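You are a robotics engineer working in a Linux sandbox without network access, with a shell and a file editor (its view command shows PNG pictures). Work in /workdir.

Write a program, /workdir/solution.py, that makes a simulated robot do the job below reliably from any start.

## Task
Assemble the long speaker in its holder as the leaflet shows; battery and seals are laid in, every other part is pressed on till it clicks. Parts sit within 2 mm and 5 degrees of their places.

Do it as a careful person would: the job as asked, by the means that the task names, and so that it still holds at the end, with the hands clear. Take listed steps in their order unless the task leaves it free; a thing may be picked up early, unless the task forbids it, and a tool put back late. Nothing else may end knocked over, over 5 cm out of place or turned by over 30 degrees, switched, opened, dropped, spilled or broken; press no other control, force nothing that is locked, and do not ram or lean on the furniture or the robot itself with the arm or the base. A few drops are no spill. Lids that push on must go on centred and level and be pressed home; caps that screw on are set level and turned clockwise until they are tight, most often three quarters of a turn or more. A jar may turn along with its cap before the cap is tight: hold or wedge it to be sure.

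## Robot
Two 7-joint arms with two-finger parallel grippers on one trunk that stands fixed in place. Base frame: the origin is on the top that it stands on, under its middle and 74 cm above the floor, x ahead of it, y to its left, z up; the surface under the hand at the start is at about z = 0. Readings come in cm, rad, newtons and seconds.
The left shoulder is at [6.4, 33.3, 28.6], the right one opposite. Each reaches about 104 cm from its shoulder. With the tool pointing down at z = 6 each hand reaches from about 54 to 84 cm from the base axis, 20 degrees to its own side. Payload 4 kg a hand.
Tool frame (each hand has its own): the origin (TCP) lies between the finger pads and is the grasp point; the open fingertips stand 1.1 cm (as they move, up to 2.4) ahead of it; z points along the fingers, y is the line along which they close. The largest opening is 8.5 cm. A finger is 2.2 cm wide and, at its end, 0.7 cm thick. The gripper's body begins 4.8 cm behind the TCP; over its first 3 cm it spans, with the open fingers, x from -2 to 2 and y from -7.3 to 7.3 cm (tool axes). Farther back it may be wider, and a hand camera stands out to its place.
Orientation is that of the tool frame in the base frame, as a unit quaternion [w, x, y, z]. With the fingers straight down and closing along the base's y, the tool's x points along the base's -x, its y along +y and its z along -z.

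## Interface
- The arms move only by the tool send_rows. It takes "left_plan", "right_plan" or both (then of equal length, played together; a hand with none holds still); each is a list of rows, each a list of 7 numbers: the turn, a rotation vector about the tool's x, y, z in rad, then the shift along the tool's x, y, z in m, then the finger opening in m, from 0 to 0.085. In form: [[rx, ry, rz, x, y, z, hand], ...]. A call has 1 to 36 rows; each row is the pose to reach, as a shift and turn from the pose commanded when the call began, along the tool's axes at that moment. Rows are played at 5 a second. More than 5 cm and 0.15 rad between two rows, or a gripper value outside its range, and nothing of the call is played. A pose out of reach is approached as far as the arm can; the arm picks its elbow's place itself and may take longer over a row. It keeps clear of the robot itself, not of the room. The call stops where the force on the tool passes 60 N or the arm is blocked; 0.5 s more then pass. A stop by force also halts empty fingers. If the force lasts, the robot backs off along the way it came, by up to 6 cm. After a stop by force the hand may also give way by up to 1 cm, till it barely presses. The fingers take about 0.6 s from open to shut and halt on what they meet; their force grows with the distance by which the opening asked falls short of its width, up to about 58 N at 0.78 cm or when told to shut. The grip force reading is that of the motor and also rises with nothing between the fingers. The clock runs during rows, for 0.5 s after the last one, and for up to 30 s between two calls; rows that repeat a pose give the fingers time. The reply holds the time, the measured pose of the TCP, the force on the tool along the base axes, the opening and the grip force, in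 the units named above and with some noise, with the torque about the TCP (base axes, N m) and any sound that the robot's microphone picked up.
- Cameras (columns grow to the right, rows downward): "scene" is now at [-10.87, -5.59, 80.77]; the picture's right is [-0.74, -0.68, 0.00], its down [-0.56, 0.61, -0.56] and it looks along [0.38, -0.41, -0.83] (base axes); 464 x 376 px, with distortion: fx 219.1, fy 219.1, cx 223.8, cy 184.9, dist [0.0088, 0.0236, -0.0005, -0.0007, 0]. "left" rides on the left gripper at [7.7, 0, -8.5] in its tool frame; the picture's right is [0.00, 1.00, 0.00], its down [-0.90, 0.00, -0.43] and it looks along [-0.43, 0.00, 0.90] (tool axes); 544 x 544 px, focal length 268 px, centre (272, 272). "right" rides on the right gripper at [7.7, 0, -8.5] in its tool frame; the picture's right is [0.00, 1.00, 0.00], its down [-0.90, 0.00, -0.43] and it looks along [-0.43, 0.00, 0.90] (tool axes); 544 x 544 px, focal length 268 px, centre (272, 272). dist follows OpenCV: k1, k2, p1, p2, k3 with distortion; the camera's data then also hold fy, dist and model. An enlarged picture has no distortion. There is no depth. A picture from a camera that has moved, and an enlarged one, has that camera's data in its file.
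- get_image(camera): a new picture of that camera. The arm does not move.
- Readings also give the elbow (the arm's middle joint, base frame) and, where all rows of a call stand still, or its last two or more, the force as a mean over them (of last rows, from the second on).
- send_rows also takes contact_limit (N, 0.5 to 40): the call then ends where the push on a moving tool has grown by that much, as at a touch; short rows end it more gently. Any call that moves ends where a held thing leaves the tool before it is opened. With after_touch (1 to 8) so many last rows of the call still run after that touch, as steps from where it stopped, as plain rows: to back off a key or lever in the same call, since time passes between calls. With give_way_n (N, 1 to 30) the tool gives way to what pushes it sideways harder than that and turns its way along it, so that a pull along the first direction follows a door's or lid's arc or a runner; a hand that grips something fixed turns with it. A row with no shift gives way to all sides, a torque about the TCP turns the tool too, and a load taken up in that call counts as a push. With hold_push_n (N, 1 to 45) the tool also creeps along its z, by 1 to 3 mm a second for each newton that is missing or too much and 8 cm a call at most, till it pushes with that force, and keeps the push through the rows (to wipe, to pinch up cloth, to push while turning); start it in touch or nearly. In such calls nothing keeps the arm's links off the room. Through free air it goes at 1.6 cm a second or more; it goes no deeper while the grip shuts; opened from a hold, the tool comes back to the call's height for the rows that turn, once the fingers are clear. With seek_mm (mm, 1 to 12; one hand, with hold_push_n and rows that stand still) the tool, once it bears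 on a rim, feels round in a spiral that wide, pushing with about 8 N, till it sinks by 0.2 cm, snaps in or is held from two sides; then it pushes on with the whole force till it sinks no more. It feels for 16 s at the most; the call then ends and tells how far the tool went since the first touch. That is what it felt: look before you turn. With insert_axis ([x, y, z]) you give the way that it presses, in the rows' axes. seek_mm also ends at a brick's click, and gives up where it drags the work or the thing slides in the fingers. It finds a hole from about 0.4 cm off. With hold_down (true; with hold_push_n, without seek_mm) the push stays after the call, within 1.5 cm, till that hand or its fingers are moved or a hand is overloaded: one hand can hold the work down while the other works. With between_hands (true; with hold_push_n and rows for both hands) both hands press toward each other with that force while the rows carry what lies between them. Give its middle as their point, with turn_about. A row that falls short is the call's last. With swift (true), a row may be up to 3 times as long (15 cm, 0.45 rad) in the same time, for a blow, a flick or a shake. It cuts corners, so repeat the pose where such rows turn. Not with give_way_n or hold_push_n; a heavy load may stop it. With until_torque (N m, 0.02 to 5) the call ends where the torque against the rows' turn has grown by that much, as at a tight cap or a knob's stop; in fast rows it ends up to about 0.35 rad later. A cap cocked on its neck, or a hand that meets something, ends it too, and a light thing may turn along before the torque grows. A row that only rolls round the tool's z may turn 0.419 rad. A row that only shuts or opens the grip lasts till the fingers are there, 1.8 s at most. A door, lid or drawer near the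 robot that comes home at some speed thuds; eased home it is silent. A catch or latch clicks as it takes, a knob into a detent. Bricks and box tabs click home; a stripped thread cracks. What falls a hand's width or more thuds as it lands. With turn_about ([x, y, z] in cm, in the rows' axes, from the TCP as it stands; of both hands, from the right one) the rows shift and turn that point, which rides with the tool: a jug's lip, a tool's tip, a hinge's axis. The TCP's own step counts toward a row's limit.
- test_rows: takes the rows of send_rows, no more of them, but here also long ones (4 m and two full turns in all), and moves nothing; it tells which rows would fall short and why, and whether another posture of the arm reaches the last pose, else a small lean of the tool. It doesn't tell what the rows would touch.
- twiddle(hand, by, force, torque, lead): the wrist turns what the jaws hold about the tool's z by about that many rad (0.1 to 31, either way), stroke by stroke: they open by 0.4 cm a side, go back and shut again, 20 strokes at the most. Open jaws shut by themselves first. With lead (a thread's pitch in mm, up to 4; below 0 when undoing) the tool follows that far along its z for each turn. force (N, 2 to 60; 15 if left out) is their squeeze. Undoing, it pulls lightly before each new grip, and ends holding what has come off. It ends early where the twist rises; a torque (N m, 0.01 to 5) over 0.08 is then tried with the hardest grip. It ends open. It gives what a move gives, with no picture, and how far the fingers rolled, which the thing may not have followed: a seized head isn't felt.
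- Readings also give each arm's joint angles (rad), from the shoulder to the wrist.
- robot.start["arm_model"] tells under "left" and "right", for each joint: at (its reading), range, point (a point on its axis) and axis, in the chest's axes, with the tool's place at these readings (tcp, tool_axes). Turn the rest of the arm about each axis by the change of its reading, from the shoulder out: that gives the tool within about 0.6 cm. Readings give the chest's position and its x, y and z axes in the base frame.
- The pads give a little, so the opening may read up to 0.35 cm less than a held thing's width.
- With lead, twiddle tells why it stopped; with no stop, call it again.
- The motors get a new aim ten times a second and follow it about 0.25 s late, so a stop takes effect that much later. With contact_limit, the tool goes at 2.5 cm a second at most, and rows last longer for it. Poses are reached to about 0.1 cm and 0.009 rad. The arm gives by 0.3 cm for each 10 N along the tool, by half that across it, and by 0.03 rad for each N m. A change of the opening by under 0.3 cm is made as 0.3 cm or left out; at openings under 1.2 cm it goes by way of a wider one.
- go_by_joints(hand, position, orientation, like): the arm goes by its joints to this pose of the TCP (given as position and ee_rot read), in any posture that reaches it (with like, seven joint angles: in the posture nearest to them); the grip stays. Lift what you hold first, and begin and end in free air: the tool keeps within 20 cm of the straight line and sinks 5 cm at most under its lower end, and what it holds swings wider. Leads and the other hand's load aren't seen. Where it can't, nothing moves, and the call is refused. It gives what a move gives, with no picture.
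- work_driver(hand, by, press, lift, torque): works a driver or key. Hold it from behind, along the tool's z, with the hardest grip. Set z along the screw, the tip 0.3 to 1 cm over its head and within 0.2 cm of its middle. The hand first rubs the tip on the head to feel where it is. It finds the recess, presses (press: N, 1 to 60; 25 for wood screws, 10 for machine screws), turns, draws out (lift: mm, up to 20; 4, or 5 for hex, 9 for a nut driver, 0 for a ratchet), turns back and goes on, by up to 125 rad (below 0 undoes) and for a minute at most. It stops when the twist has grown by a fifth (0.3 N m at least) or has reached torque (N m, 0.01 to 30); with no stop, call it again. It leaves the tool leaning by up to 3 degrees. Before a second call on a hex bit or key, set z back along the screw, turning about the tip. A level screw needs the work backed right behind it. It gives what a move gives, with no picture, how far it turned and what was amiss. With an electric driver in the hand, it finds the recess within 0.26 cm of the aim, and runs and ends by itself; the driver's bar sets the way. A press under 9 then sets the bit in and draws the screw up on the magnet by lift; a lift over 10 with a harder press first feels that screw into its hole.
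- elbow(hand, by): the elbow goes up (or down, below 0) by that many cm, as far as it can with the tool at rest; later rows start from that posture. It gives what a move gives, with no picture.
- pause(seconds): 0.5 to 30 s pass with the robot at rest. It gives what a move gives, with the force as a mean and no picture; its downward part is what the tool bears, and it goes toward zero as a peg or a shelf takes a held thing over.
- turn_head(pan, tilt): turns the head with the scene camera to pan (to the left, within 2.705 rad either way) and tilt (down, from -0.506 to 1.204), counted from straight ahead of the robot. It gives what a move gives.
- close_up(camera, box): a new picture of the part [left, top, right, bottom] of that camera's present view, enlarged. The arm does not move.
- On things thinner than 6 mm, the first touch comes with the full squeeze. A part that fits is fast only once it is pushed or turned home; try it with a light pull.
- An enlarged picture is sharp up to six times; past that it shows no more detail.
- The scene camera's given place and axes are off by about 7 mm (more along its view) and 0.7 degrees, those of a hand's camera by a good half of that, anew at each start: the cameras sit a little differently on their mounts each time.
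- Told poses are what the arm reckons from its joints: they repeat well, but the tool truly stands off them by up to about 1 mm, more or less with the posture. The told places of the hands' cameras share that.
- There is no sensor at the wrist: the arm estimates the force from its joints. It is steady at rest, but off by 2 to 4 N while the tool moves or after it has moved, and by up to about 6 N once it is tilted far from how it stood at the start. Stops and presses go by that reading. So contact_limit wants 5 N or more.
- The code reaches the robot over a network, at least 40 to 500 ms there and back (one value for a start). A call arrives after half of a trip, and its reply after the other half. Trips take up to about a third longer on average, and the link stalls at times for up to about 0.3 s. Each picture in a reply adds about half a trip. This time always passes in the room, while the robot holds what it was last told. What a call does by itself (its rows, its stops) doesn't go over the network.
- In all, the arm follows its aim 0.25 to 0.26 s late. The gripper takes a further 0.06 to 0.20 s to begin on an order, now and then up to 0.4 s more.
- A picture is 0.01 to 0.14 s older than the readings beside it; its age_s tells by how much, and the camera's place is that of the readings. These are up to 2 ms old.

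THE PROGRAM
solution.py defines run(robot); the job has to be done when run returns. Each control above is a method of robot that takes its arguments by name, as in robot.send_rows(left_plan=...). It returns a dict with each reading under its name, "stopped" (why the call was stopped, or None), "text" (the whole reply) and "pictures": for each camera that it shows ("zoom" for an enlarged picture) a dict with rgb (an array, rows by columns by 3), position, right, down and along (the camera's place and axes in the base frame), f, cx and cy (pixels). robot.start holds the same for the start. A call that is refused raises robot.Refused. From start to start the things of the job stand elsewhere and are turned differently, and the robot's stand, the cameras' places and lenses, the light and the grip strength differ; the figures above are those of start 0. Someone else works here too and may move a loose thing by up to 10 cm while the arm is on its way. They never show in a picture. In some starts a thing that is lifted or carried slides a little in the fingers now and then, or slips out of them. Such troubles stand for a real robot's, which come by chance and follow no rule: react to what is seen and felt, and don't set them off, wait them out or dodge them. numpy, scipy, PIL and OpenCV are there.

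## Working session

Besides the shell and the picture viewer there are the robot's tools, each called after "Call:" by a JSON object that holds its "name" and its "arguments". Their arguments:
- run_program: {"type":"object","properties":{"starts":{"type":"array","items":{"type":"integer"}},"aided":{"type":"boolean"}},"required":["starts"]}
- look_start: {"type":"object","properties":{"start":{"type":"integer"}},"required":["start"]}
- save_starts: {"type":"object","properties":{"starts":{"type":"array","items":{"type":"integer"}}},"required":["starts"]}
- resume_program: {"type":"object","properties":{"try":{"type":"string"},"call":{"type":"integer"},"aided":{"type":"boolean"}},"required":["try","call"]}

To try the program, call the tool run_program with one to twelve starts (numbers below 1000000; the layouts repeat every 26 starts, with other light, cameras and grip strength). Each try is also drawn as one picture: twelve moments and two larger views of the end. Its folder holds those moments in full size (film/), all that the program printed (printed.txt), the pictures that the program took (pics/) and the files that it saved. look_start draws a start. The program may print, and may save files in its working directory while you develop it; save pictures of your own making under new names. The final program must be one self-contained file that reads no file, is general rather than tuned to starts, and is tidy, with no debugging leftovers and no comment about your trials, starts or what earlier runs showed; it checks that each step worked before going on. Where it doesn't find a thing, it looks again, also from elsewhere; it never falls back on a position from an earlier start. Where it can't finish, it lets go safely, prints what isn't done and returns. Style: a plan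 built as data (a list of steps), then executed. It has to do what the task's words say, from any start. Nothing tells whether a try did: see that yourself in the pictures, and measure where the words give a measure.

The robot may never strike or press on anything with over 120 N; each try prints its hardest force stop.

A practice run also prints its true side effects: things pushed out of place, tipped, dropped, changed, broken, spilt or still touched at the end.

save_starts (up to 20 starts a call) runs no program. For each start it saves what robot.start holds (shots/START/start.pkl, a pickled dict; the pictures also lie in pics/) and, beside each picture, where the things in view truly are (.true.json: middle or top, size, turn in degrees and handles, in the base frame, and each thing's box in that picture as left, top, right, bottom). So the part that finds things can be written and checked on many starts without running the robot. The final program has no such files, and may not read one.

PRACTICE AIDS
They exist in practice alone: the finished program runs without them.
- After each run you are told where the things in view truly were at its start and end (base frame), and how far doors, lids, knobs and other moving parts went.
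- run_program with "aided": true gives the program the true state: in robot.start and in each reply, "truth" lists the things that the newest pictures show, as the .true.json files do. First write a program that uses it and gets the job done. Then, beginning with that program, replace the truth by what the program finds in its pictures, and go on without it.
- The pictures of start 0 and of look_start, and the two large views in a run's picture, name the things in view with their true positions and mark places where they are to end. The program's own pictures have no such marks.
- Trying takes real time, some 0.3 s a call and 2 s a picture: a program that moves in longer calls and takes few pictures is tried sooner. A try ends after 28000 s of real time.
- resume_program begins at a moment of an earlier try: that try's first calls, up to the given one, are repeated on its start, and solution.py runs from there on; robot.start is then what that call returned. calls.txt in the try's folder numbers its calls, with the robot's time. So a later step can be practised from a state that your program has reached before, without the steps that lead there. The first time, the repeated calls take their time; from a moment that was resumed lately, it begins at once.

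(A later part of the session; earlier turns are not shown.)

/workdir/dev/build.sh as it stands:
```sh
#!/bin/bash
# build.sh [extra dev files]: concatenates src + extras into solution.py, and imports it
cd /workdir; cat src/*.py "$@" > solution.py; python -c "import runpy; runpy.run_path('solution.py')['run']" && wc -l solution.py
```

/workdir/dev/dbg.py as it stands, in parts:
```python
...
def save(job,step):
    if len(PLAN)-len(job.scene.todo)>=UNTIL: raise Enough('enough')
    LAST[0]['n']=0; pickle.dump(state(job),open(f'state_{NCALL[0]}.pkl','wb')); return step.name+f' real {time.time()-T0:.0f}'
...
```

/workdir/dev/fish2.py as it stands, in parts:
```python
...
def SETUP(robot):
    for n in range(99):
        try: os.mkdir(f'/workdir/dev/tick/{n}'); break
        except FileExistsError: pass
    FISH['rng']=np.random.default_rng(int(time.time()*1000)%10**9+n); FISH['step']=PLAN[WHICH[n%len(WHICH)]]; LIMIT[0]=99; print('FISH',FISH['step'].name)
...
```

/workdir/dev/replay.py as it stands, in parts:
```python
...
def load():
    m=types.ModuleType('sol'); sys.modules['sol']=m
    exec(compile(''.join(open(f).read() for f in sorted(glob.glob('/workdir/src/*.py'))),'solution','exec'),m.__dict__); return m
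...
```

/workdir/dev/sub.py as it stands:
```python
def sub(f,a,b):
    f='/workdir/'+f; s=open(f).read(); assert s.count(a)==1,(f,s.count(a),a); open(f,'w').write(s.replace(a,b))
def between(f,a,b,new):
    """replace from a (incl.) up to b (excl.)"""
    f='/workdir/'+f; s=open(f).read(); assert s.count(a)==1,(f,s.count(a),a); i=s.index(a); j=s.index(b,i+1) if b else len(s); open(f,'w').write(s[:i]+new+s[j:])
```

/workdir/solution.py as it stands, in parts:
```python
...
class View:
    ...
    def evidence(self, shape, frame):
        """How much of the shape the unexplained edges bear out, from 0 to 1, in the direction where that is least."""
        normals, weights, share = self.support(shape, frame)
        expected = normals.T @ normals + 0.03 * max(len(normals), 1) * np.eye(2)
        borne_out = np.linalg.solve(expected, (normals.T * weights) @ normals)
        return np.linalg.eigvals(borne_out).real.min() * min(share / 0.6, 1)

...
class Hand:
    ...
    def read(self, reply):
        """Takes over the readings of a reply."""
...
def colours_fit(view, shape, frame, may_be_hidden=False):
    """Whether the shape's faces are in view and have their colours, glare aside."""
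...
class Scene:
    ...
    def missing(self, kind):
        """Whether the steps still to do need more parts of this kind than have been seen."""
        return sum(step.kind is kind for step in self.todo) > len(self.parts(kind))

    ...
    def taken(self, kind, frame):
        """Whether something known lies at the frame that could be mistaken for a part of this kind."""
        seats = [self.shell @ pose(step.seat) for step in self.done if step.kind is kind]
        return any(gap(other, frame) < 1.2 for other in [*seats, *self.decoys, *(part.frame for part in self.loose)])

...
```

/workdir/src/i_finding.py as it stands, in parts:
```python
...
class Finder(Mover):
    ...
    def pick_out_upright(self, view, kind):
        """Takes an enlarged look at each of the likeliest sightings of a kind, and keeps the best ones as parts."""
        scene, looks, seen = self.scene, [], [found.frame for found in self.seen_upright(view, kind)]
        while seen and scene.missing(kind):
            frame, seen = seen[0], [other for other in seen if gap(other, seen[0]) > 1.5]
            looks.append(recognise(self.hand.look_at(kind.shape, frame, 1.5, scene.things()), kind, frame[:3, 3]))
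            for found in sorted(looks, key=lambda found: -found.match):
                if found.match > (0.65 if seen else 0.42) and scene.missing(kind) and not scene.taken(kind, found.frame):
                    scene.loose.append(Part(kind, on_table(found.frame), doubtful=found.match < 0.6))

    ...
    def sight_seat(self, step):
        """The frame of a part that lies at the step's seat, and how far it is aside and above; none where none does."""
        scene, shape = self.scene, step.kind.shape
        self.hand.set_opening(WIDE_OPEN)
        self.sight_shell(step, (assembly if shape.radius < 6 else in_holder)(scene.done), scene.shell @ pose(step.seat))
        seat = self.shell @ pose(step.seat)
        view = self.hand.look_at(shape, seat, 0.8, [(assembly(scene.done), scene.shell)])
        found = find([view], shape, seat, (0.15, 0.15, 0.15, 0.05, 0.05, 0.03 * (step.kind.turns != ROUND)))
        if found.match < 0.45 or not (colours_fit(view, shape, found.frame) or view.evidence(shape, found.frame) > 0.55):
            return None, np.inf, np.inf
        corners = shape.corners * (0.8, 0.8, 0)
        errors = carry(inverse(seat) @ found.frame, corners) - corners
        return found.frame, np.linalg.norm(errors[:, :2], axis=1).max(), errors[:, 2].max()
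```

```bash
cd /workdir && python - <<'EOF'
import sys; sys.path.insert(0,'/workdir/dev')
from sub import sub
f='src/i_finding.py'
sub(f,'''            for found in sorted(looks, key=lambda found: -found.match):
                if found.match > (0.65 if seen else 0.42) and scene.missing(kind) and not scene.taken(kind, found.frame):
''','''            enough = 0.65 if seen else 0.42
            for found in sorted(looks, key=lambda found: -found.match):
                if found.match > enough and scene.missing(kind) and not scene.taken(kind, found.frame):
''')
sub(f,'''        if found.match < 0.45 or not (colours_fit(view, shape, found.frame) or view.evidence(shape, found.frame) > 0.55):
''','''        looks_right = colours_fit(view, shape, found.frame) or view.evidence(shape, found.frame) > 0.55
        if found.match < 0.45 or not looks_right:
''')
EOF
awk 'length>120 {print FILENAME":"FNR": "length}' src/*.py; dev/build.sh
python - <<'EOF'
# unused names / undefined names
import ast,builtins,re,symtable
src=open('/workdir/solution.py').read(); t=ast.parse(src)
defs=set()
for n in ast.walk(t):
    if isinstance(n,(ast.FunctionDef,ast.ClassDef)): defs.add(n.name)
for n in t.body:
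    if isinstance(n,ast.Assign):
        for x in ast.walk(n.targets[0]):
            if isinstance(x,ast.Name): defs.add(x.id)
    if isinstance(n,(ast.Import,ast.ImportFrom)):
        for a in n.names: defs.add(a.asname or a.name)
uses=[n.id for n in ast.walk(t) if isinstance(n,ast.Name) and isinstance(n.ctx,ast.Load)]+[n.attr for n in ast.walk(t) if isinstance(n,ast.Attribute)]
print('unused',[d for d in defs if d not in uses and not d.startswith('__')])
top=symtable.symtable(src,'s','exec'); glob={s.get_name() for s in top.get_symbols() if s.is_assigned() or s.is_imported() or s.is_namespace()}
def walk(tb):
    for s in tb.get_symbols():
        if s.is_global() and s.get_name() not in glob and not hasattr(builtins,s.get_name()): print('undefined',tb.get_name(),s.get_name())
        if tb.get_type()=='function' and s.is_local() and not s.is_referenced() and not s.is_free() and s.get_name() not in('_','self') and not s.get_name().startswith('.'):
            if not any(s.get_name() in [x.get_name() for x in c.get_symbols() if x.is_free()] for c in tb.get_children()): print('unused local',tb.get_name(),s.get_name())
        if tb.get_type()=='function' and s.is_local() and s.get_name() in glob: print('shadow',tb.get_name(),s.get_name())
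    for c in tb.get_children(): walk(c)
walk(top)
stores={n.attr for n in ast.walk(t) if isinstance(n,ast.Attribute) and isinstance(n.ctx,ast.Store)}; loads={n.attr for n in ast.walk(t) if isinstance(n,ast.Attribute) and isinstance(n.ctx,ast.Load)}
print('attr never read',stores-loads)
EOF
```

```text
2507 solution.py
unused ['run']
shadow flat_pose y
shadow facing y
shadow moved y
shadow outside side
shadow distance side
shadow edge_samples y
shadow rod y
unused local distance points
shadow genexpr side
shadow genexpr side
shadow genexpr side
shadow genexpr side
shadow genexpr side
shadow genexpr y
shadow genexpr y
shadow genexpr side
shadow genexpr y
shadow genexpr side
shadow genexpr side
unused local gripper_shape half
unused local gripper_shape tip
shadow gripper_shape side
unused local gripper_balls half
unused local gripper_balls tip
shadow gripper_balls y
shadow gripper_balls side
shadow __init__ side
unused local edges_seen eye
unused local apart shape
unused local nearest_edges line
unused local nearest_edges aside
shadow doubled y
unused local edge_field tone
unused local fit shape
unused local fit width
unused local fit now
shadow joints_for side
shadow tool_at side
shadow give_of side
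unused local give_of joints
shadow arm_balls side
shadow reaches side
shadow __init__ side
unused local look_round y
shadow look_round y
shadow genexpr y
shadow room_for side
shadow lifted side
unused local postures stride
shadow safe_height side
shadow courses y
shadow through y
unused local holds_of kind
unused local holds_of grips
shadow holds_of side
unused local twins frame
shadow grip_on y
shadow grip_on side
unused local grabs tools
shadow grabs side
unused local straddles balls
shadow strain side
unused local best_twin cost_of
unused local outlooks spans
shadow outlooks side
unused local likely_places view
unused local lattice ys
shadow lattice y
unused local changes kernel
unused local guesses far
unused local rested slim
unused local rested swept
unused local rested near
unused local right_way_round shape
unused local right_way_round circle
unused local things without
unused local parts kind
unused local taken kind
unused local table_spots fixed
unused local free_frames lie
unused local free_frames shape
unused local __init__ robot
shadow __init__ side
shadow bring side
shadow find_workplace side
unused local survey things
unused local survey balls
shadow survey side
shadow look_down side
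unused local note_holder scene
shadow cost_of side
unused local pick_out_fallen fixed
unused local ranked strain_of
unused local ways_to_right haste
shadow hover_over side
unused local way_to_drag chance
unused local way_to_drag summit
shadow wiping_path y
unused local peeking balls
shadow hemmed_in side
attr never read set()
```

```bash
cd /workdir; export OMP_NUM_THREADS=1 OPENBLAS_NUM_THREADS=1; ls -d runs/074_start{130,135,139,140,129,131,132,133,134,136,137,138} -U | xargs -P2 -n1 python dev/replay.py > /tmp/replay.txt 2>&1; cat /tmp/replay.txt
```

```text
Still running in the background as job /tmp/bash_jobs.1000/2146926eb32e (pid 1549).
```

```bash
cat /tmp/replay.txt; ls /tmp/bash_jobs.1000/2146926eb32e; cat /tmp/bash_jobs.1000/2146926eb32e/rc 2>/dev/null; pgrep -af replay.py
```

```text
board: it is not between the fingers
second seal: it is not between the fingers
The speaker is assembled.
runs/074_start130 SAME calls 561 worst 0.0e+00 180 s
battery clip: it has slid in the fingers
second driver: it is not between the fingers
The speaker is assembled.
runs/074_start135 SAME calls 620 worst 0.0e+00 191 s
module: it does not go in
The speaker is assembled.
runs/074_start140 SAME calls 600 worst 0.0e+00 135 s
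battery clip: it does not go in
first seal: it is not between the fingers
second seal: it is not between the fingers
second seal: it is not between the fingers
The speaker is assembled.
runs/074_start139 SAME calls 664 worst 0.0e+00 230 s
The speaker is assembled.
runs/074_start129 SAME calls 585 worst 0.0e+00 138 s
The speaker is assembled.
runs/074_start131 SAME calls 538 worst 0.0e+00 124 s
The speaker is assembled.
runs/074_start132 SAME calls 596 worst 0.0e+00 144 s
The speaker is assembled.
runs/074_start133 SAME calls 552 worst 0.0e+00 130 s
The speaker is assembled.
runs/074_start134 SAME calls 550 worst 0.0e+00 135 s
The speaker is assembled.
runs/074_start136 SAME calls 542 worst 0.0e+00 148 s
The speaker is assembled.
runs/074_start137 SAME calls 533 worst 0.0e+00 132 s
The speaker is assembled.
runs/074_start138 SAME calls 566 worst 0.0e+00 146 s
pid
rc
stderr
stdout
waiter
0
```

```bash
cd /workdir && rm -rf src_v9 && cp -r src src_v9 && dev/build.sh && md5sum solution.py && grep -n "open(\|pickle\|import os\|import time" solution.py
```

```text
2507 solution.py
c27e61b3ed67ad02fa6164ccf625f96c  solution.py
```

Call:
{"name": "run_program", "arguments": {"starts": [141,142,143,144,145,146,147,148,149,150,151,152]}}

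```text
start 141: the program ran to its end; ended at 1142 s after 520 calls; force stops 0; side effects: none; picture: runs/075_start141/film.png
truly, at the start (base frame, cm): battery pack middle [6.5, -14.5, 0.8], turned -107.0 degrees; orange seal middle [9.1, -65.8, 0.2], turned -44.0 degrees; orange seal middle [36.4, -61.3, 0.2], turned 10.0 degrees; circuit board middle [26.5, -23.1, 2.2], turned -116.0 degrees; red wireless module middle [19.5, -16.2, 0.5], turned 89.0 degrees; black baffle middle [42.0, -22.4, 0.9], turned -63.0 degrees; bar driver middle [53.5, -66.0, 1.3], turned 40.0 degrees; ribbed volume knob middle [37.9, -54.1, 0.8], turned -92.0 degrees; long grille middle [16.4, -35.8, 0.8], turned -97.0 degrees; leaflet middle [62.9, -40.0, 13.3], turned -90.0 degrees; header card middle [36.5, -8.8, 7.4], turned -180.0 degrees; short divider middle [43.6, 0.8, 2.1], turned -180.0 degrees; long divider middle [36.5, -5.6, 2.1], turned -180.0 degrees; long grey shell middle [29.0, -40.0, 2.8], turned -90.0 degrees; price card middle [30.0, -2.4, 2.4], turned -180.0 degrees; small red speaker middle [44.5, 10.0, 3.4], turned -86.0 degrees
truly, at the end (base frame, cm): circuit board middle [29.0, -44.8, 4.0], turned -90.0 degrees; black baffle middle [29.0, -40.0, 5.1], turned -90.0 degrees; bar driver middle [29.0, -33.4, 5.2], turned 70.0 degrees; ribbed volume knob middle [30.1, -47.6, 6.2], turned -107.0 degrees; orange power button middle [27.5, -47.6, 6.0], turned -107.0 degrees; long grille middle [29.0, -38.1, 6.1], turned -90.0 degrees; long grey shell middle [29.0, -40.0, 2.8], turned -90.0 degrees
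The speaker is assembled.

start 142: the program ran to its end; ended at 1204 s after 601 calls; force stops 0; side effects: none; picture: runs/075_start142/film.png
truly, at the start (base frame, cm): battery pack middle [36.9, -22.0, 0.8], turned 52.0 degrees; orange seal middle [14.7, -73.5, 0.2], turned -175.0 degrees; orange seal middle [12.6, -40.8, 0.2], turned -7.0 degrees; white battery clip middle [25.4, -56.6, 0.7], turned -146.0 degrees; circuit board middle [25.1, -21.1, 2.2], turned 6.0 degrees; red wireless module middle [12.1, -26.5, 0.5], turned 59.0 degrees; black baffle middle [43.6, -37.8, 0.9], turned -76.0 degrees; bar driver middle [23.8, -69.9, 1.3], turned 41.0 degrees; bar driver middle [12.6, -48.8, 1.3], turned 12.0 degrees; silver bass disc middle [40.7, -52.7, 0.8], turned 157.0 degrees; ribbed volume knob middle [11.6, -57.4, 0.8], turned -5.0 degrees; orange power button middle [55.2, -70.0, 0.6], turned 10.0 degrees; long grille middle [37.4, -65.2, 0.8], turned -117.0 degrees; header card middle [36.5, -8.8, 7.4], turned -180.0 degrees; long divider middle [36.5, -5.6, 2.1], turned -180.0 degrees; short divider middle [43.6, 0.8, 2.1], turned -180.0 degrees
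truly, at the end (base frame, cm): battery pack middle [29.0, -34.9, 2.0], turned -90.0 degrees; circuit board middle [29.0, -44.8, 4.0], turned -90.0 degrees; black baffle middle [29.0, -40.0, 5.1], turned -90.0 degrees; ribbed volume knob middle [30.1, -47.6, 6.2], turned 142.0 degrees; orange power button middle [27.5, -47.5, 6.0], turned 12.0 degrees; long grille middle [29.0, -38.1, 6.1], turned -90.0 degrees; long grey shell middle [29.0, -40.0, 2.8], turned -90.0 degrees
The speaker is assembled.

start 143: the program ran to its end; ended at 1116 s after 555 calls; force stops 0; side effects: none; picture: runs/075_start143/film.png
truly, at the start (base frame, cm): battery pack middle [27.9, -30.3, 0.8], turned -101.0 degrees; orange seal middle [24.8, -95.3, 0.2], turned -151.0 degrees; orange seal middle [44.0, -90.2, 0.2], turned 64.0 degrees; white battery clip middle [19.0, -36.1, 0.7], turned 136.0 degrees; circuit board middle [15.0, -46.7, 2.2], turned 40.0 degrees; red wireless module middle [34.6, -25.7, 0.5], turned 32.0 degrees; black baffle middle [45.5, -38.1, 0.9], turned -91.0 degrees; bar driver middle [40.1, -59.8, 1.3], turned -79.0 degrees; bar driver middle [31.0, -70.9, 1.3], turned 166.0 degrees; silver bass disc middle [43.6, -73.5, 0.8], turned 123.0 degrees; ribbed volume knob middle [16.1, -57.0, 0.8], turned -72.0 degrees; long grille middle [13.4, -67.2, 0.8], turned -139.0 degrees; header card middle [36.5, -18.8, 7.4], turned -180.0 degrees; small red speaker middle [44.5, 0.0, 3.4], turned -86.0 degrees; short divider middle [43.6, -9.2, 2.1], turned -180.0 degrees; leaflet middle [62.9, 7.0, 13.3], turned -90.0 degrees
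truly, at the end (base frame, cm): battery pack middle [28.9, -45.0, 2.0], turned 90.0 degrees; red wireless module middle [29.0, -52.1, 2.5], turned 90.0 degrees; black baffle middle [29.0, -50.0, 5.1], turned -90.0 degrees; ribbed volume knob middle [30.1, -57.6, 6.2], turned -76.0 degrees; orange power button middle [27.5, -57.6, 6.0], turned -30.0 degrees; long grille middle [29.0, -48.1, 6.1], turned -90.0 degrees; long grey shell middle [29.0, -50.0, 2.8], turned -90.0 degrees
The speaker is assembled.

start 144: the program ran to its end; ended at 1301 s after 583 calls; force stops 0; side effects: none; picture: runs/075_start144/film.png
truly, at the start (base frame, cm): battery pack middle [47.9, -35.3, 0.8], turned -130.0 degrees; orange seal middle [47.2, -75.6, 0.2], turned -100.0 degrees; orange seal middle [9.0, -66.9, 0.2], turned -8.0 degrees; white battery clip middle [20.7, -48.9, 0.7], turned 151.0 degrees; circuit board middle [17.8, -34.4, 2.2], turned -61.0 degrees; red wireless module middle [35.4, -17.4, 0.5], turned 107.0 degrees; black baffle middle [39.4, -33.8, 0.9], turned -82.0 degrees; bar driver middle [23.0, -55.4, 1.3], turned -101.0 degrees; bar driver middle [30.8, -74.3, 1.3], turned -137.0 degrees; silver bass disc middle [47.5, -50.0, 0.8], turned -55.0 degrees; ribbed volume knob middle [13.4, -46.8, 0.8], turned 170.0 degrees; orange power button middle [34.6, -80.3, 0.6], turned -168.0 degrees; long grille middle [35.7, -61.6, 0.8], turned -72.0 degrees; header card middle [36.5, -8.8, 7.4], turned -180.0 degrees; long divider middle [36.5, -5.6, 2.1], turned -180.0 degrees; price card middle [30.0, -2.4, 2.4], turned -180.0 degrees
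truly, at the end (base frame, cm): battery pack middle [29.0, -34.9, 2.0], turned -90.0 degrees; circuit board middle [29.0, -44.8, 4.0], turned -90.0 degrees; red wireless module middle [29.0, -42.1, 2.5], turned -90.0 degrees; black baffle middle [29.0, -40.0, 5.1], turned -90.0 degrees; silver bass disc middle [29.0, -38.1, 5.6], turned -40.0 degrees; ribbed volume knob middle [30.1, -47.6, 6.2], turned -145.0 degrees; orange power button middle [27.5, -47.6, 6.0], turned -137.0 degrees; long grille middle [29.0, -38.1, 6.1], turned -90.0 degrees; long grey shell middle [29.0, -40.0, 2.8], turned -90.0 degrees
battery clip: it does not go in
The speaker is assembled.

start 145: the program ran to its end; ended at 1356 s after 615 calls; force stops 0; side effects: none; picture: runs/075_start145/film.png
truly, at the start (base frame, cm): battery pack middle [17.5, -35.9, 0.8], turned -149.0 degrees; orange seal middle [32.2, -54.2, 0.2], turned 3.0 degrees; orange seal middle [19.2, -77.0, 0.2], turned 149.0 degrees; white battery clip middle [48.9, -50.1, 0.7], turned -46.0 degrees; circuit board middle [38.4, -21.2, 2.2], turned 32.0 degrees; red wireless module middle [20.4, -24.0, 0.5], turned 132.0 degrees; black baffle middle [40.4, -37.2, 0.9], turned 69.0 degrees; bar driver middle [12.1, -47.5, 1.3], turned 170.0 degrees; bar driver middle [19.5, -49.0, 1.3], turned -126.0 degrees; silver bass disc middle [48.3, -74.2, 0.8], turned 176.0 degrees; ribbed volume knob middle [39.1, -51.4, 0.8], turned 45.0 degrees; orange power button middle [46.8, -56.7, 0.6], turned 151.0 degrees; long grille middle [32.3, -64.1, 0.8], turned 153.0 degrees; header card middle [36.5, -8.8, 7.4], turned -180.0 degrees; long divider middle [36.5, -5.6, 2.1], turned -180.0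 degrees; price card middle [30.0, -2.4, 2.4], turned -180.0 degrees
truly, at the end (base frame, cm): circuit board middle [29.0, -44.7, 4.0], turned -90.0 degrees; red wireless module middle [29.0, -42.0, 2.5], turned 90.0 degrees; black baffle middle [29.0, -39.9, 5.1], turned -90.0 degrees; bar driver middle [29.0, -33.3, 5.2], turned -51.0 degrees; ribbed volume knob middle [30.1, -47.5, 6.2], turned 30.0 degrees; orange power button middle [27.5, -47.5, 6.0], turned 157.0 degrees; long grille middle [29.0, -38.0, 6.1], turned -90.0 degrees; long grey shell middle [29.0, -39.9, 2.8], turned -90.0 degrees
first seal: it is not between the fingers
The speaker is assembled.

start 146: the program ran to its end; ended at 1258 s after 552 calls; force stops 0; side effects: none; picture: runs/075_start146/film.png
truly, at the start (base frame, cm): battery pack middle [4.3, 21.7, 0.8], turned -176.0 degrees; orange seal middle [23.1, -17.0, 0.2], turned 167.0 degrees; orange seal middle [18.6, -31.1, 0.2], turned 177.0 degrees; white battery clip middle [18.9, 26.0, 0.7], turned -34.0 degrees; circuit board middle [7.9, 9.9, 2.2], turned -152.0 degrees; black baffle middle [28.0, 23.6, 0.9], turned -80.0 degrees; bar driver middle [-4.6, -10.5, 1.3], turned 38.0 degrees; bar driver middle [4.1, -14.9, 1.3], turned 136.0 degrees; silver bass disc middle [12.9, -10.5, 0.8], turned -4.0 degrees; ribbed volume knob middle [37.1, -22.2, 0.8], turned 103.0 degrees; orange power button middle [31.9, 8.0, 0.6], turned 32.0 degrees; long grille middle [31.4, -3.9, 0.8], turned -118.0 degrees; leaflet middle [52.8, 67.0, 13.3], turned -90.0 degrees; small red speaker middle [34.5, 60.0, 3.4], turned -86.0 degrees; small blue speaker middle [34.5, 70.5, 3.4], turned -87.0 degrees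; leaflet middle [51.9, 14.5, 13.3], turned -90.0 degrees
truly, at the end (base frame, cm): black baffle middle [19.0, 10.0, 5.1], turned -90.0 degrees; ribbed volume knob middle [20.1, 2.4, 6.2], turned 90.0 degrees; orange power button middle [17.5, 2.4, 6.0], turned 2.0 degrees; long grille middle [19.0, 11.9, 6.1], turned -90.0 degrees; short divider middle [19.4, 50.8, 2.1], turned -180.0 degrees; header card middle [26.5, 41.2, 7.4], turned -180.0 degrees; price card middle [20.0, 47.6, 2.4], turned -180.0 degrees; blue display tray middle [20.2, 67.0, 2.1], turned -90.0 degrees; long divider middle [26.5, 44.4, 2.1], turned -180.0 degrees; small red speaker middle [34.5, 60.0, 3.4], turned -86.0 degrees; short divider middle [33.6, 50.8, 2.1], turned -180.0 degrees; small blue speaker middle [34.5, 70.5, 3.4], turned -87.0 degrees
second driver: it is not between the fingers
The speaker is assembled.

start 147: the program ran to its end; ended at 1460 s after 590 calls; force stops 0; side effects: none; picture: runs/075_start147/film.png
truly, at the start (base frame, cm): battery pack middle [16.3, -33.5, 0.8], turned -164.0 degrees; orange seal middle [24.0, -81.8, 0.2], turned 72.0 degrees; orange seal middle [17.2, -71.1, 0.2], turned -143.0 degrees; white battery clip middle [35.0, -35.7, 0.7], turned -166.0 degrees; circuit board middle [12.4, -22.8, 2.2], turned -41.0 degrees; red wireless module middle [34.5, -17.7, 0.5], turned 53.0 degrees; black baffle middle [40.5, -33.3, 0.9], turned -88.0 degrees; bar driver middle [32.2, -81.5, 1.3], turned 0.0 degrees; bar driver middle [14.5, -42.7, 1.3], turned 19.0 degrees; silver bass disc middle [46.4, -49.3, 0.8], turned -64.0 degrees; ribbed volume knob middle [14.9, -61.6, 0.8], turned -134.0 degrees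; orange power button middle [41.6, -74.0, 0.6], turned 49.0 degrees; long grille middle [34.3, -62.4, 0.8], turned -89.0 degrees; header card middle [36.5, -8.8, 7.4], turned -180.0 degrees; long divider middle [36.5, -5.6, 2.1], turned -180.0 degrees; short divider middle [43.6, 0.8, 2.1], turned -180.0 degrees
truly, at the end (base frame, cm): white battery clip middle [29.0, -36.4, 2.6], turned 91.0 degrees; red wireless module middle [29.0, -42.1, 2.5], turned -90.0 degrees; black baffle middle [29.0, -40.0, 5.1], turned -90.0 degrees; silver bass disc middle [29.0, -38.1, 5.6], turned -64.0 degrees; ribbed volume knob middle [30.1, -47.6, 6.2], turned -103.0 degrees; orange power button middle [27.5, -47.6, 6.0], turned 64.0 degrees; long grille middle [29.0, -38.1, 6.1], turned -90.0 degrees; long grey shell middle [29.0, -40.0, 2.8], turned -90.0 degrees
The speaker is assembled.

start 148: the program ran to its end; ended at 1291 s after 568 calls; force stops 0; side effects: none; picture: runs/075_start148/film.png
truly, at the start (base frame, cm): battery pack middle [16.2, -19.1, 0.8], turned -67.0 degrees; orange seal middle [17.5, -35.3, 0.2], turned -40.0 degrees; orange seal middle [27.6, -58.0, 0.2], turned -48.0 degrees; white battery clip middle [23.2, -23.7, 0.7], turned -118.0 degrees; circuit board middle [43.1, -27.6, 2.2], turned -151.0 degrees; red wireless module middle [43.6, -19.3, 0.5], turned 55.0 degrees; black baffle middle [48.2, -45.7, 0.9], turned 92.0 degrees; bar driver middle [32.7, -23.7, 1.3], turned 177.0 degrees; bar driver middle [15.0, -66.2, 1.3], turned 102.0 degrees; silver bass disc middle [41.5, -38.4, 0.8], turned -79.0 degrees; ribbed volume knob middle [48.2, -66.9, 0.8], turned 160.0 degrees; long grille middle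 [38.8, -56.1, 0.8], turned -88.0 degrees; long grey shell middle [29.0, -40.0, 2.8], turned -90.0 degrees; header card middle [36.5, -8.8, 7.4], turned -180.0 degrees; leaflet middle [63.2, -39.7, 13.3], turned -91.0 degrees; short divider middle [43.6, 0.8, 2.1], turned -180.0 degrees
truly, at the end (base frame, cm): white battery clip middle [29.0, -36.4, 2.6], turned -89.0 degrees; circuit board middle [29.0, -44.8, 4.0], turned -90.0 degrees; red wireless module middle [28.9, -42.1, 2.5], turned 90.0 degrees; black baffle middle [29.0, -40.0, 5.1], turned -90.0 degrees; bar driver middle [29.0, -33.4, 5.2], turned 177.0 degrees; silver bass disc middle [29.0, -38.1, 5.6], turned -79.0 degrees; ribbed volume knob middle [30.1, -47.6, 6.2], turned 158.0 degrees; orange power button middle [27.5, -47.6, 6.0], turned -141.0 degrees; long grille middle [29.0, -38.1, 6.1], turned -90.0 degrees; long grey shell middle [29.0, -40.0, 2.8], turned -90.0 degrees
battery: it is no longer where it was
The speaker is assembled.

start 149: the program ran to its end; ended at 1330 s after 642 calls; force stops 0; side effects: none; picture: runs/075_start149/film.png
truly, at the start (base frame, cm): battery pack middle [0.4, -11.6, 0.8], turned 147.0 degrees; orange seal middle [38.2, -41.7, 0.2], turned -158.0 degrees; orange seal middle [8.3, -21.9, 0.2], turned 59.0 degrees; white battery clip middle [26.8, 1.6, 0.7], turned -142.0 degrees; circuit board middle [12.3, -4.1, 2.2], turned 177.0 degrees; black baffle middle [33.0, -16.4, 0.9], turned 64.0 degrees; bar driver middle [37.1, -59.8, 1.3], turned 55.0 degrees; bar driver middle [15.6, -38.8, 1.3], turned 166.0 degrees; silver bass disc middle [23.3, -43.7, 0.8], turned -9.0 degrees; orange power button middle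 [38.3, -47.2, 0.6], turned 61.0 degrees; long grille middle [30.8, -37.5, 0.8], turned -90.0 degrees; header card middle [26.5, 11.2, 7.4], turned -180.0 degrees; leaflet middle [52.9, -20.0, 13.3], turned -90.0 degrees; long divider middle [26.5, 14.4, 2.1], turned -180.0 degrees; long grey shell middle [19.0, -20.0, 2.8], turned -90.0 degrees; short divider middle [33.6, 20.8, 2.1], turned -180.0 degrees
truly, at the end (base frame, cm): orange seal middle [19.1, -22.7, 5.5], turned 112.0 degrees; white battery clip middle [19.0, -16.4, 2.6], turned -91.0 degrees; circuit board middle [19.0, -24.8, 4.0], turned -90.0 degrees; black baffle middle [19.0, -20.0, 5.1], turned -90.0 degrees; bar driver middle [19.0, -22.8, 5.2], turned 151.0 degrees; ribbed volume knob middle [20.1, -27.6, 6.2], turned 9.0 degrees; orange power button middle [17.5, -27.6, 6.0], turned -111.0 degrees; long grille middle [19.0, -18.1, 6.1], turned -90.0 degrees; small yellow speaker middle [34.5, 51.0, 3.4], turned -95.0 degrees; blue display tray middle [20.2, 37.0, 2.1], turned -90.0 degrees
second seal: it is not between the fingers
The speaker is assembled.

start 150: the program ran to its end; ended at 1426 s after 618 calls; force stops 0; side effects: none; picture: runs/075_start150/film.png
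truly, at the start (base frame, cm): battery pack middle [25.7, -20.7, 0.8], turned 84.0 degrees; orange seal middle [17.7, -77.9, 0.2], turned -83.0 degrees; orange seal middle [17.0, -52.0, 0.2], turned 117.0 degrees; white battery clip middle [26.3, -29.1, 0.7], turned 48.0 degrees; circuit board middle [15.5, -21.9, 2.2], turned -137.0 degrees; red wireless module middle [32.8, -18.3, 0.5], turned 175.0 degrees; black baffle middle [39.7, -26.3, 0.9], turned 165.0 degrees; bar driver middle [43.5, -67.7, 1.3], turned -101.0 degrees; bar driver middle [43.2, -35.2, 1.3], turned 180.0 degrees; silver bass disc middle [21.2, -66.0, 0.8], turned 175.0 degrees; ribbed volume knob middle [31.9, -61.5, 0.8], turned 68.0 degrees; orange power button middle [56.1, -63.8, 0.6], turned -123.0 degrees; long grille middle [45.5, -51.6, 0.8], turned -91.0 degrees; header card middle [36.5, -13.8, 7.4], turned -180.0 degrees; short divider middle [43.6, -4.2, 2.1], turned -180.0 degrees; small red speaker middle [44.5, 5.0, 3.4], turned -86.0 degrees
truly, at the end (base frame, cm): battery pack middle [29.0, -40.0, 2.0], turned 90.0 degrees; white battery clip middle [29.0, -41.4, 2.6], turned 91.0 degrees; red wireless module middle [29.0, -47.1, 2.5], turned 90.0 degrees; black baffle middle [29.0, -45.0, 5.1], turned -90.0 degrees; bar driver middle [29.0, -38.4, 5.2], turned 165.0 degrees; ribbed volume knob middle [30.1, -52.6, 6.2], turned 64.0 degrees; orange power button middle [27.5, -52.6, 6.0], turned -138.0 degrees; long grille middle [29.0, -43.1, 6.1], turned -90.0 degrees; long grey shell middle [29.0, -45.0, 2.8], turned -90.0 degrees
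battery: it has slid in the fingers
module: the left hand did not arrive: stopped in row 3 (left hand): the force on the tool changed by as much as was asked; the commanded pose now lies on the row's line, as far along as the tool got
The speaker is assembled.

start 151: the program ran to its end; ended at 1150 s after 563 calls; force stops 0; side effects: none; picture: runs/075_start151/film.png
truly, at the start (base frame, cm): battery pack middle [18.8, 30.6, 0.8], turned 143.0 degrees; orange seal middle [21.9, -9.6, 0.2], turned -11.0 degrees; orange seal middle [12.2, -14.3, 0.2], turned 107.0 degrees; white battery clip middle [36.9, 0.8, 0.7], turned 82.0 degrees; circuit board middle [28.8, 31.4, 2.2], turned -52.0 degrees; black baffle middle [28.4, 14.9, 0.9], turned -87.0 degrees; bar driver middle [6.5, 13.4, 1.3], turned 98.0 degrees; bar driver middle [39.9, -30.9, 1.3], turned 178.0 degrees; silver bass disc middle [41.1, -20.8, 0.8], turned 168.0 degrees; ribbed volume knob middle [27.9, -2.6, 0.8], turned 130.0 degrees; long grille middle [21.2, -26.5, 0.8], turned -14.0 degrees; leaflet middle [50.4, 15.4, 13.3], turned -88.0 degrees; header card middle [26.5, 41.2, 7.4], turned -180.0 degrees; long grey shell middle [19.0, 10.0, 2.8], turned -90.0 degrees; long divider middle [26.5, 44.4, 2.1], turned -180.0 degrees; short divider middle [33.6, 50.8, 2.1], turned -180.0 degrees
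truly, at the end (base frame, cm): white battery clip middle [19.0, 13.6, 2.6], turned 91.0 degrees; circuit board middle [19.0, 5.2, 4.0], turned -90.0 degrees; black baffle middle [19.0, 10.0, 5.1], turned -90.0 degrees; ribbed volume knob middle [20.1, 2.4, 6.2], turned 130.0 degrees; orange power button middle [17.5, 2.4, 6.0], turned 71.0 degrees; long grille middle [19.0, 11.9, 6.1], turned -90.0 degrees; header card middle [26.5, 41.2, 7.4], turned -180.0 degrees; blue display tray middle [20.2, 67.0, 2.1], turned -90.0 degrees; long divider middle [26.5, 44.4, 2.1], turned -180.0 degrees; small red speaker middle [34.5, 60.0, 3.4], turned -86.0 degrees; short divider middle [33.6, 50.8, 2.1], turned -180.0 degrees; small blue speaker middle [34.5, 70.5, 3.4], turned -87.0 degrees
module: it is no longer where it was
The speaker is assembled.

start 152: the program ran to its end; ended at 1701 s after 736 calls; force stops 0; side effects: none; picture: runs/075_start152/film.png
truly, at the start (base frame, cm): battery pack middle [25.5, -18.5, 0.8], turned -25.0 degrees; orange seal middle [16.3, -44.2, 0.2], turned 47.0 degrees; orange seal middle [25.7, -58.2, 0.2], turned 106.0 degrees; white battery clip middle [44.1, -24.3, 0.7], turned 118.0 degrees; circuit board middle [38.1, -12.8, 2.2], turned 168.0 degrees; red wireless module middle [42.1, -42.0, 0.5], turned 92.0 degrees; black baffle middle [35.0, -29.0, 0.9], turned -96.0 degrees; bar driver middle [23.4, -73.1, 1.3], turned 86.0 degrees; bar driver middle [16.3, -36.5, 1.3], turned -120.0 degrees; silver bass disc middle [11.2, -57.0, 0.8], turned -17.0 degrees; ribbed volume knob middle [41.3, -70.6, 0.8], turned -55.0 degrees; orange power button middle [33.5, -70.6, 0.6], turned -3.0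 degrees; long grille middle [36.1, -49.3, 0.8], turned -85.0 degrees; header card middle [31.5, -3.8, 7.4], turned -180.0 degrees; short divider middle [38.6, 5.8, 2.1], turned -180.0 degrees; long divider middle [31.5, -0.6, 2.1], turned -180.0 degrees
truly, at the end (base frame, cm): battery pack middle [24.0, -30.0, 2.0], turned -90.0 degrees; white battery clip middle [24.0, -31.4, 2.6], turned -90.0 degrees; circuit board middle [24.0, -39.8, 4.0], turned -90.0 degrees; red wireless module middle [24.0, -37.1, 2.5], turned -90.0 degrees; black baffle middle [24.0, -35.0, 5.1], turned -90.0 degrees; ribbed volume knob middle [25.1, -42.6, 6.2], turned 125.0 degrees; orange power button middle [22.5, -42.6, 6.0], turned -33.0 degrees; long grille middle [24.0, -33.1, 6.1], turned -90.0 degrees; long grey shell middle [24.0, -35.0, 2.8], turned -90.0 degrees
battery: it is not between the fingers
first seal: it is not between the fingers
grille: it is not between the fingers
grille: it is not between the fingers
grille: it had to be drawn aside
The speaker is assembled.
```

```bash
cd /workdir; md5sum solution.py runs/075_start141/solution.py; ls runs/075_start152 runs/075_start152/film; ls runs/075_start152/pics | wc -l; cat runs/075_start152/printed.txt; cat dev/mont.py
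```

```text
c27e61b3ed67ad02fa6164ccf625f96c  solution.py
c27e61b3ed67ad02fa6164ccf625f96c  runs/075_start141/solution.py
runs/075_start152:
calls.txt
film
film.png
pics
printed.txt
solution.py

runs/075_start152/film:
00_0s.png
01_54s.png
02_92s.png
03_166s.png
04_241s.png
05_388s.png
06_549s.png
07_804s.png
08_946s.png
09_1168s.png
10_1370s.png
11_1701s.png
260
battery: it is not between the fingers
first seal: it is not between the fingers
grille: it is not between the fingers
grille: it is not between the fingers
grille: it had to be drawn aside
The speaker is assembled.
import sys
from PIL import Image
def mont(files,cols,out='/tmp/m.png',size=None,rot=0):
    ims=[Image.open(f).convert('RGB').rotate(rot) for f in files]
    if size: ims=[i.resize((size,int(size*i.size[1]/i.size[0])),Image.LANCZOS) for i in ims]
    w=max(i.size[0] for i in ims);h=max(i.size[1] for i in ims)
    W=Image.new('RGB',(w*cols,h*((len(ims)+cols-1)//cols)))
    for k,i in enumerate(ims): W.paste(i,(w*(k%cols),h*(k//cols)))
    W.save(out)
if __name__=='__main__':
    mont(sys.argv[4:],int(sys.argv[1]),size=int(sys.argv[2]) or None,rot=int(sys.argv[3]))
```

View /workdir/runs/075_start152/film.png

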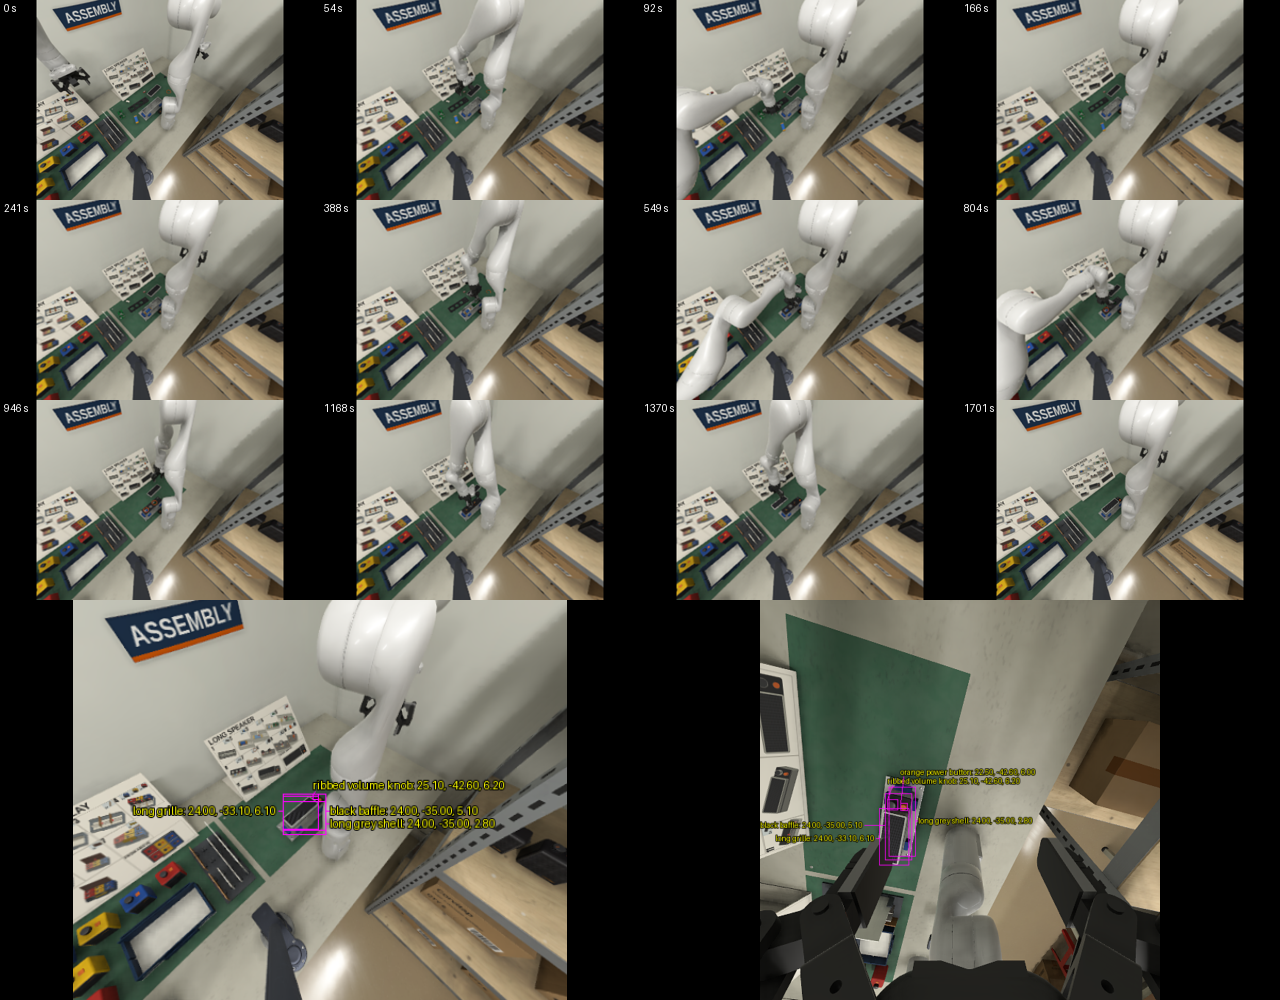

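```bash
cd /workdir && ls runs/075_start141/pics | head -4; cat runs/075_start141/pics/$(ls runs/075_start141/pics | grep json | sed -n 30p); echo; head -c 1500 runs/075_start141/calls.txt; cat dev/ev.py
```

```text
000_left.json
000_left.png
000_right.json
000_right.png
{"position": [36.74, -35.0, 17.42], "right": [0.0062, -1.0, 0.0018], "down": [-0.8613, -0.0044, 0.5082], "along": [-0.5081, -0.0047, -0.8613], "f": 382.5, "cx": 155.6, "cy": 286.6, "age_s": 0.108}
1 3.1 s go_by_joints
2 6.2 s go_by_joints
3 9.3 s go_by_joints
4 10.4 s send_rows
5 10.5 s close_up
6 10.8 s close_up
7 11.0 s close_up
8 13.0 s send_rows
9 20.1 s go_by_joints
10 21.1 s send_rows
11 21.3 s close_up
12 21.5 s close_up
13 21.8 s close_up
14 22.0 s close_up
15 23.5 s close_up
16 25.6 s close_up
17 27.6 s close_up
18 31.5 s close_up
19 35.6 s close_up
20 37.0 s close_up
21 37.6 s close_up
22 38.7 s close_up
23 39.4 s close_up
24 40.6 s close_up
25 43.1 s close_up
26 45.6 s close_up
27 46.8 s close_up
28 48.3 s close_up
29 57.6 s go_by_joints
30 58.7 s send_rows
31 58.8 s close_up
32 62.2 s send_rows
33 65.5 s go_by_joints
34 71.1 s go_by_joints
35 76.7 s go_by_joints
36 82.5 s go_by_joints
37 83.8 s send_rows
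38 83.9 s close_up
39 86.5 s send_rows
40 88.2 s send_rows
41 89.5 s send_rows
42 89.6 s close_up
43 91.0 s send_rows
44 95.7 s send_rows
45 99.1 s send_rows
46 102.0 s send_rows
47 102.2 s close_up
48 102.6 s close_up
49 104.1 s send_rows
50 105.7 s send_rows
51 110.1 s send_rows
52 111.1 s send_rows
53 114.0 s send_rows
54 115.2 s send_rows
55 117.7 s send_rows
56 119.3 s send_rows
57 126.8 s go_by_joints
58 128.0 s send_rows
59 130.2 s send_rows
60 133.0 s send_rows
61 134.1 s send_rows
62 135.1 s send_rows
63 136.2 s send_rows
64 137.7 s send_rows
65 139.3 s send_rows
66 139.4 s close_up
67 140.1 s close_up
68 141.5 s send_rows
69 150.9 s go_by_joints
70 152.0 s send_rows
71 152.1 s close_up
72 154.6 s send_rows
73 165.4 s go_by_joints
74 166.7 s send_r# compact event list of runs
import re,sys
for run in sys.argv[1:]:
    print('==',run.split('/')[-1]); L=open(run+'/log.txt').read().split('\n'); out=[]; diff=0
    for i,l in enumerate(L):
        n=l.split(']')[0][1:]
        if ' DROP ' in l: out.append('\n %s DROP'%n)
        elif 'PERFORM' in l: out.append('\n%s: '%l.split('PERFORM')[1].split('real')[0].strip())
        elif 'CHANGES' in l: diff=2; out.append('D'+l.split()[2][:3])
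        elif 'ROUND' in l: diff=0; out.append('R')
        elif 'IDENT' in l:
            m=re.search(r'IDENT (\d+)\S+ match ([\d.]+) at \[(.*?)\].*tilt (\d+)',l); p=[float(x) for x in m[3].split()]
            tr=eval(L[i+1].split('truth')[1]) if 'truth' in L[i+1] else []
            e=min([(sum((a-b)**2 for a,b in zip(p,t[0]))**.5,t[2]) for t in tr],default=(9,0))
            if diff or e[0]<1.5 or float(m[2])>.4: out.append('%s%s(m%s e%.1f t%s/%s)'%('d' if diff else 'i',m[1],m[2][1:],e[0],m[4],e[1]))
            diff=max(diff-1,0)
        elif 'TROUBLE' in l: out.append('!'+{'it is not between the fingers':'lost'}.get(l.split('TROUBLE ')[1],l.split('TROUBLE ')[1][:22]))
        elif 'LAY_DOWN' in l: out.append('lay')
        elif 'TIP_OUT' in l: out.append('TIP!')
        elif 'DRAG' in l: out.append('DRAG')
        elif 'IN SEAT' in l: out.append('inseat')
        elif 'BUG' in l: out.append('BUG')
    s=' '.join(out); print('\n'.join(x for x in s.replace('\n ',' ').split('\n') if '!' in x))
```

```bash
cd /workdir && cat > dev/ends.py <<'EOF'
# ends.py RUNPREFIX start:x,y ... : overhead pictures (rectified) before baffle, before drivers, before grille
import sys,json,glob,numpy as np,cv2
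from PIL import Image
rows=[]
for a in sys.argv[2:]:
    n,xy=a.split(':'); x,y=map(float,xy.split(','))
    tops=[]
    for j in sorted(glob.glob(f'/workdir/runs/{sys.argv[1]}_start{n}/pics/*zoom*.json')):
        d=json.load(open(j)); p=np.array(d['position'])
        if np.linalg.norm(p-(x,y,26))<1.6: tops.append((j,d))
    print(n,len(tops),[t[0].split('/')[-1][:3] for t in tops])
    def rect(j,d,z):
        u,v=np.meshgrid(np.linspace(-10.5,10.5,420),np.linspace(3.6,-3.6,144))
        P=np.stack([x+v,y-u,0*u+z],-1)-d['position']
        px=np.stack([P@d['right'],P@d['down']],-1)/(P@d['along'])[...,None]*d['f']+(d['cx']-.5,d['cy']-.5)
        im=cv2.remap(np.array(Image.open(j[:-4]+'png').convert('RGB')),px.astype(np.float32),None,cv2.INTER_CUBIC)
        return (255*(im/255.)**.7).astype(np.uint8)
    rows.append((n,tops,rect))
    import os; pick=json.loads(os.environ.get('PICK','{}')).get(n,[4,7,12])
    im=np.hstack([rect(*tops[min(k,len(tops)-1)],z) for k,z in zip(pick,(3.5,5.3,5.5))]); cv2.putText(im,n,(2,14),0,.5,(255,0,255),2); rows[-1]=im
Image.fromarray(np.vstack(rows)).save('/tmp/m.png')
EOF
python dev/ends.py 075 141:29,-40 142:29,-40 143:29,-50 144:29,-40 145:29,-40 146:19,10 147:29,-40 148:29,-40 149:19,-20 150:29,-45 151:19,10 152:24,-35
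```

```text
141 13 ['040', '093', '132', '174', '215', '250', '292', '335', '372', '411', '451', '487', '523']
142 13 ['050', '102', '141', '181', '244', '279', '354', '423', '460', '500', '536', '578', '621']
143 13 ['058', '108', '178', '225', '255', '291', '354', '397', '435', '469', '505', '541', '578']
144 13 ['051', '099', '183', '255', '296', '329', '375', '416', '454', '492', '528', '567', '604']
145 15 ['051', '121', '160', '201', '256', '296', '310', '311', '381', '442', '479', '515', '553', '596', '635']
146 15 ['038', '105', '140', '179', '228', '264', '305', '359', '397', '426', '427', '472', '507', '539', '575']
147 13 ['054', '133', '172', '244', '286', '320', '364', '408', '449', '501', '540', '576', '612']
148 14 ['039', '072', '132', '166', '205', '245', '285', '328', '398', '435', '474', '510', '549', '587']
149 14 ['053', '112', '148', '189', '227', '268', '310', '353', '403', '450', '493', '529', '594', '663']
150 15 ['052', '100', '101', '156', '189', '260', '345', '381', '424', '464', '499', '535', '570', '608', '642']
151 15 ['044', '088', '132', '171', '230', '231', '277', '310', '351', '394', '435', '470', '506', '547', '579']
152 20 ['042', '081', '147', '199', '239', '273', '320', '369', '430', '468', '508', '558', '595', '632', '673', '718', '719', '733', '734', '749']
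```

```bash
cd /workdir && PICK='{"145":[4,9,14],"146":[4,7,14],"148":[5,8,13],"149":[4,8,13],"150":[6,9,14],"151":[6,9,14],"152":[5,9,14]}' python dev/ends.py 075 141:29,-40 142:29,-40 143:29,-50 144:29,-40 145:29,-40 146:19,10 147:29,-40 148:29,-40 149:19,-20 150:29,-45 151:19,10 152:24,-35 >/dev/null
```

```text
(no output)
```

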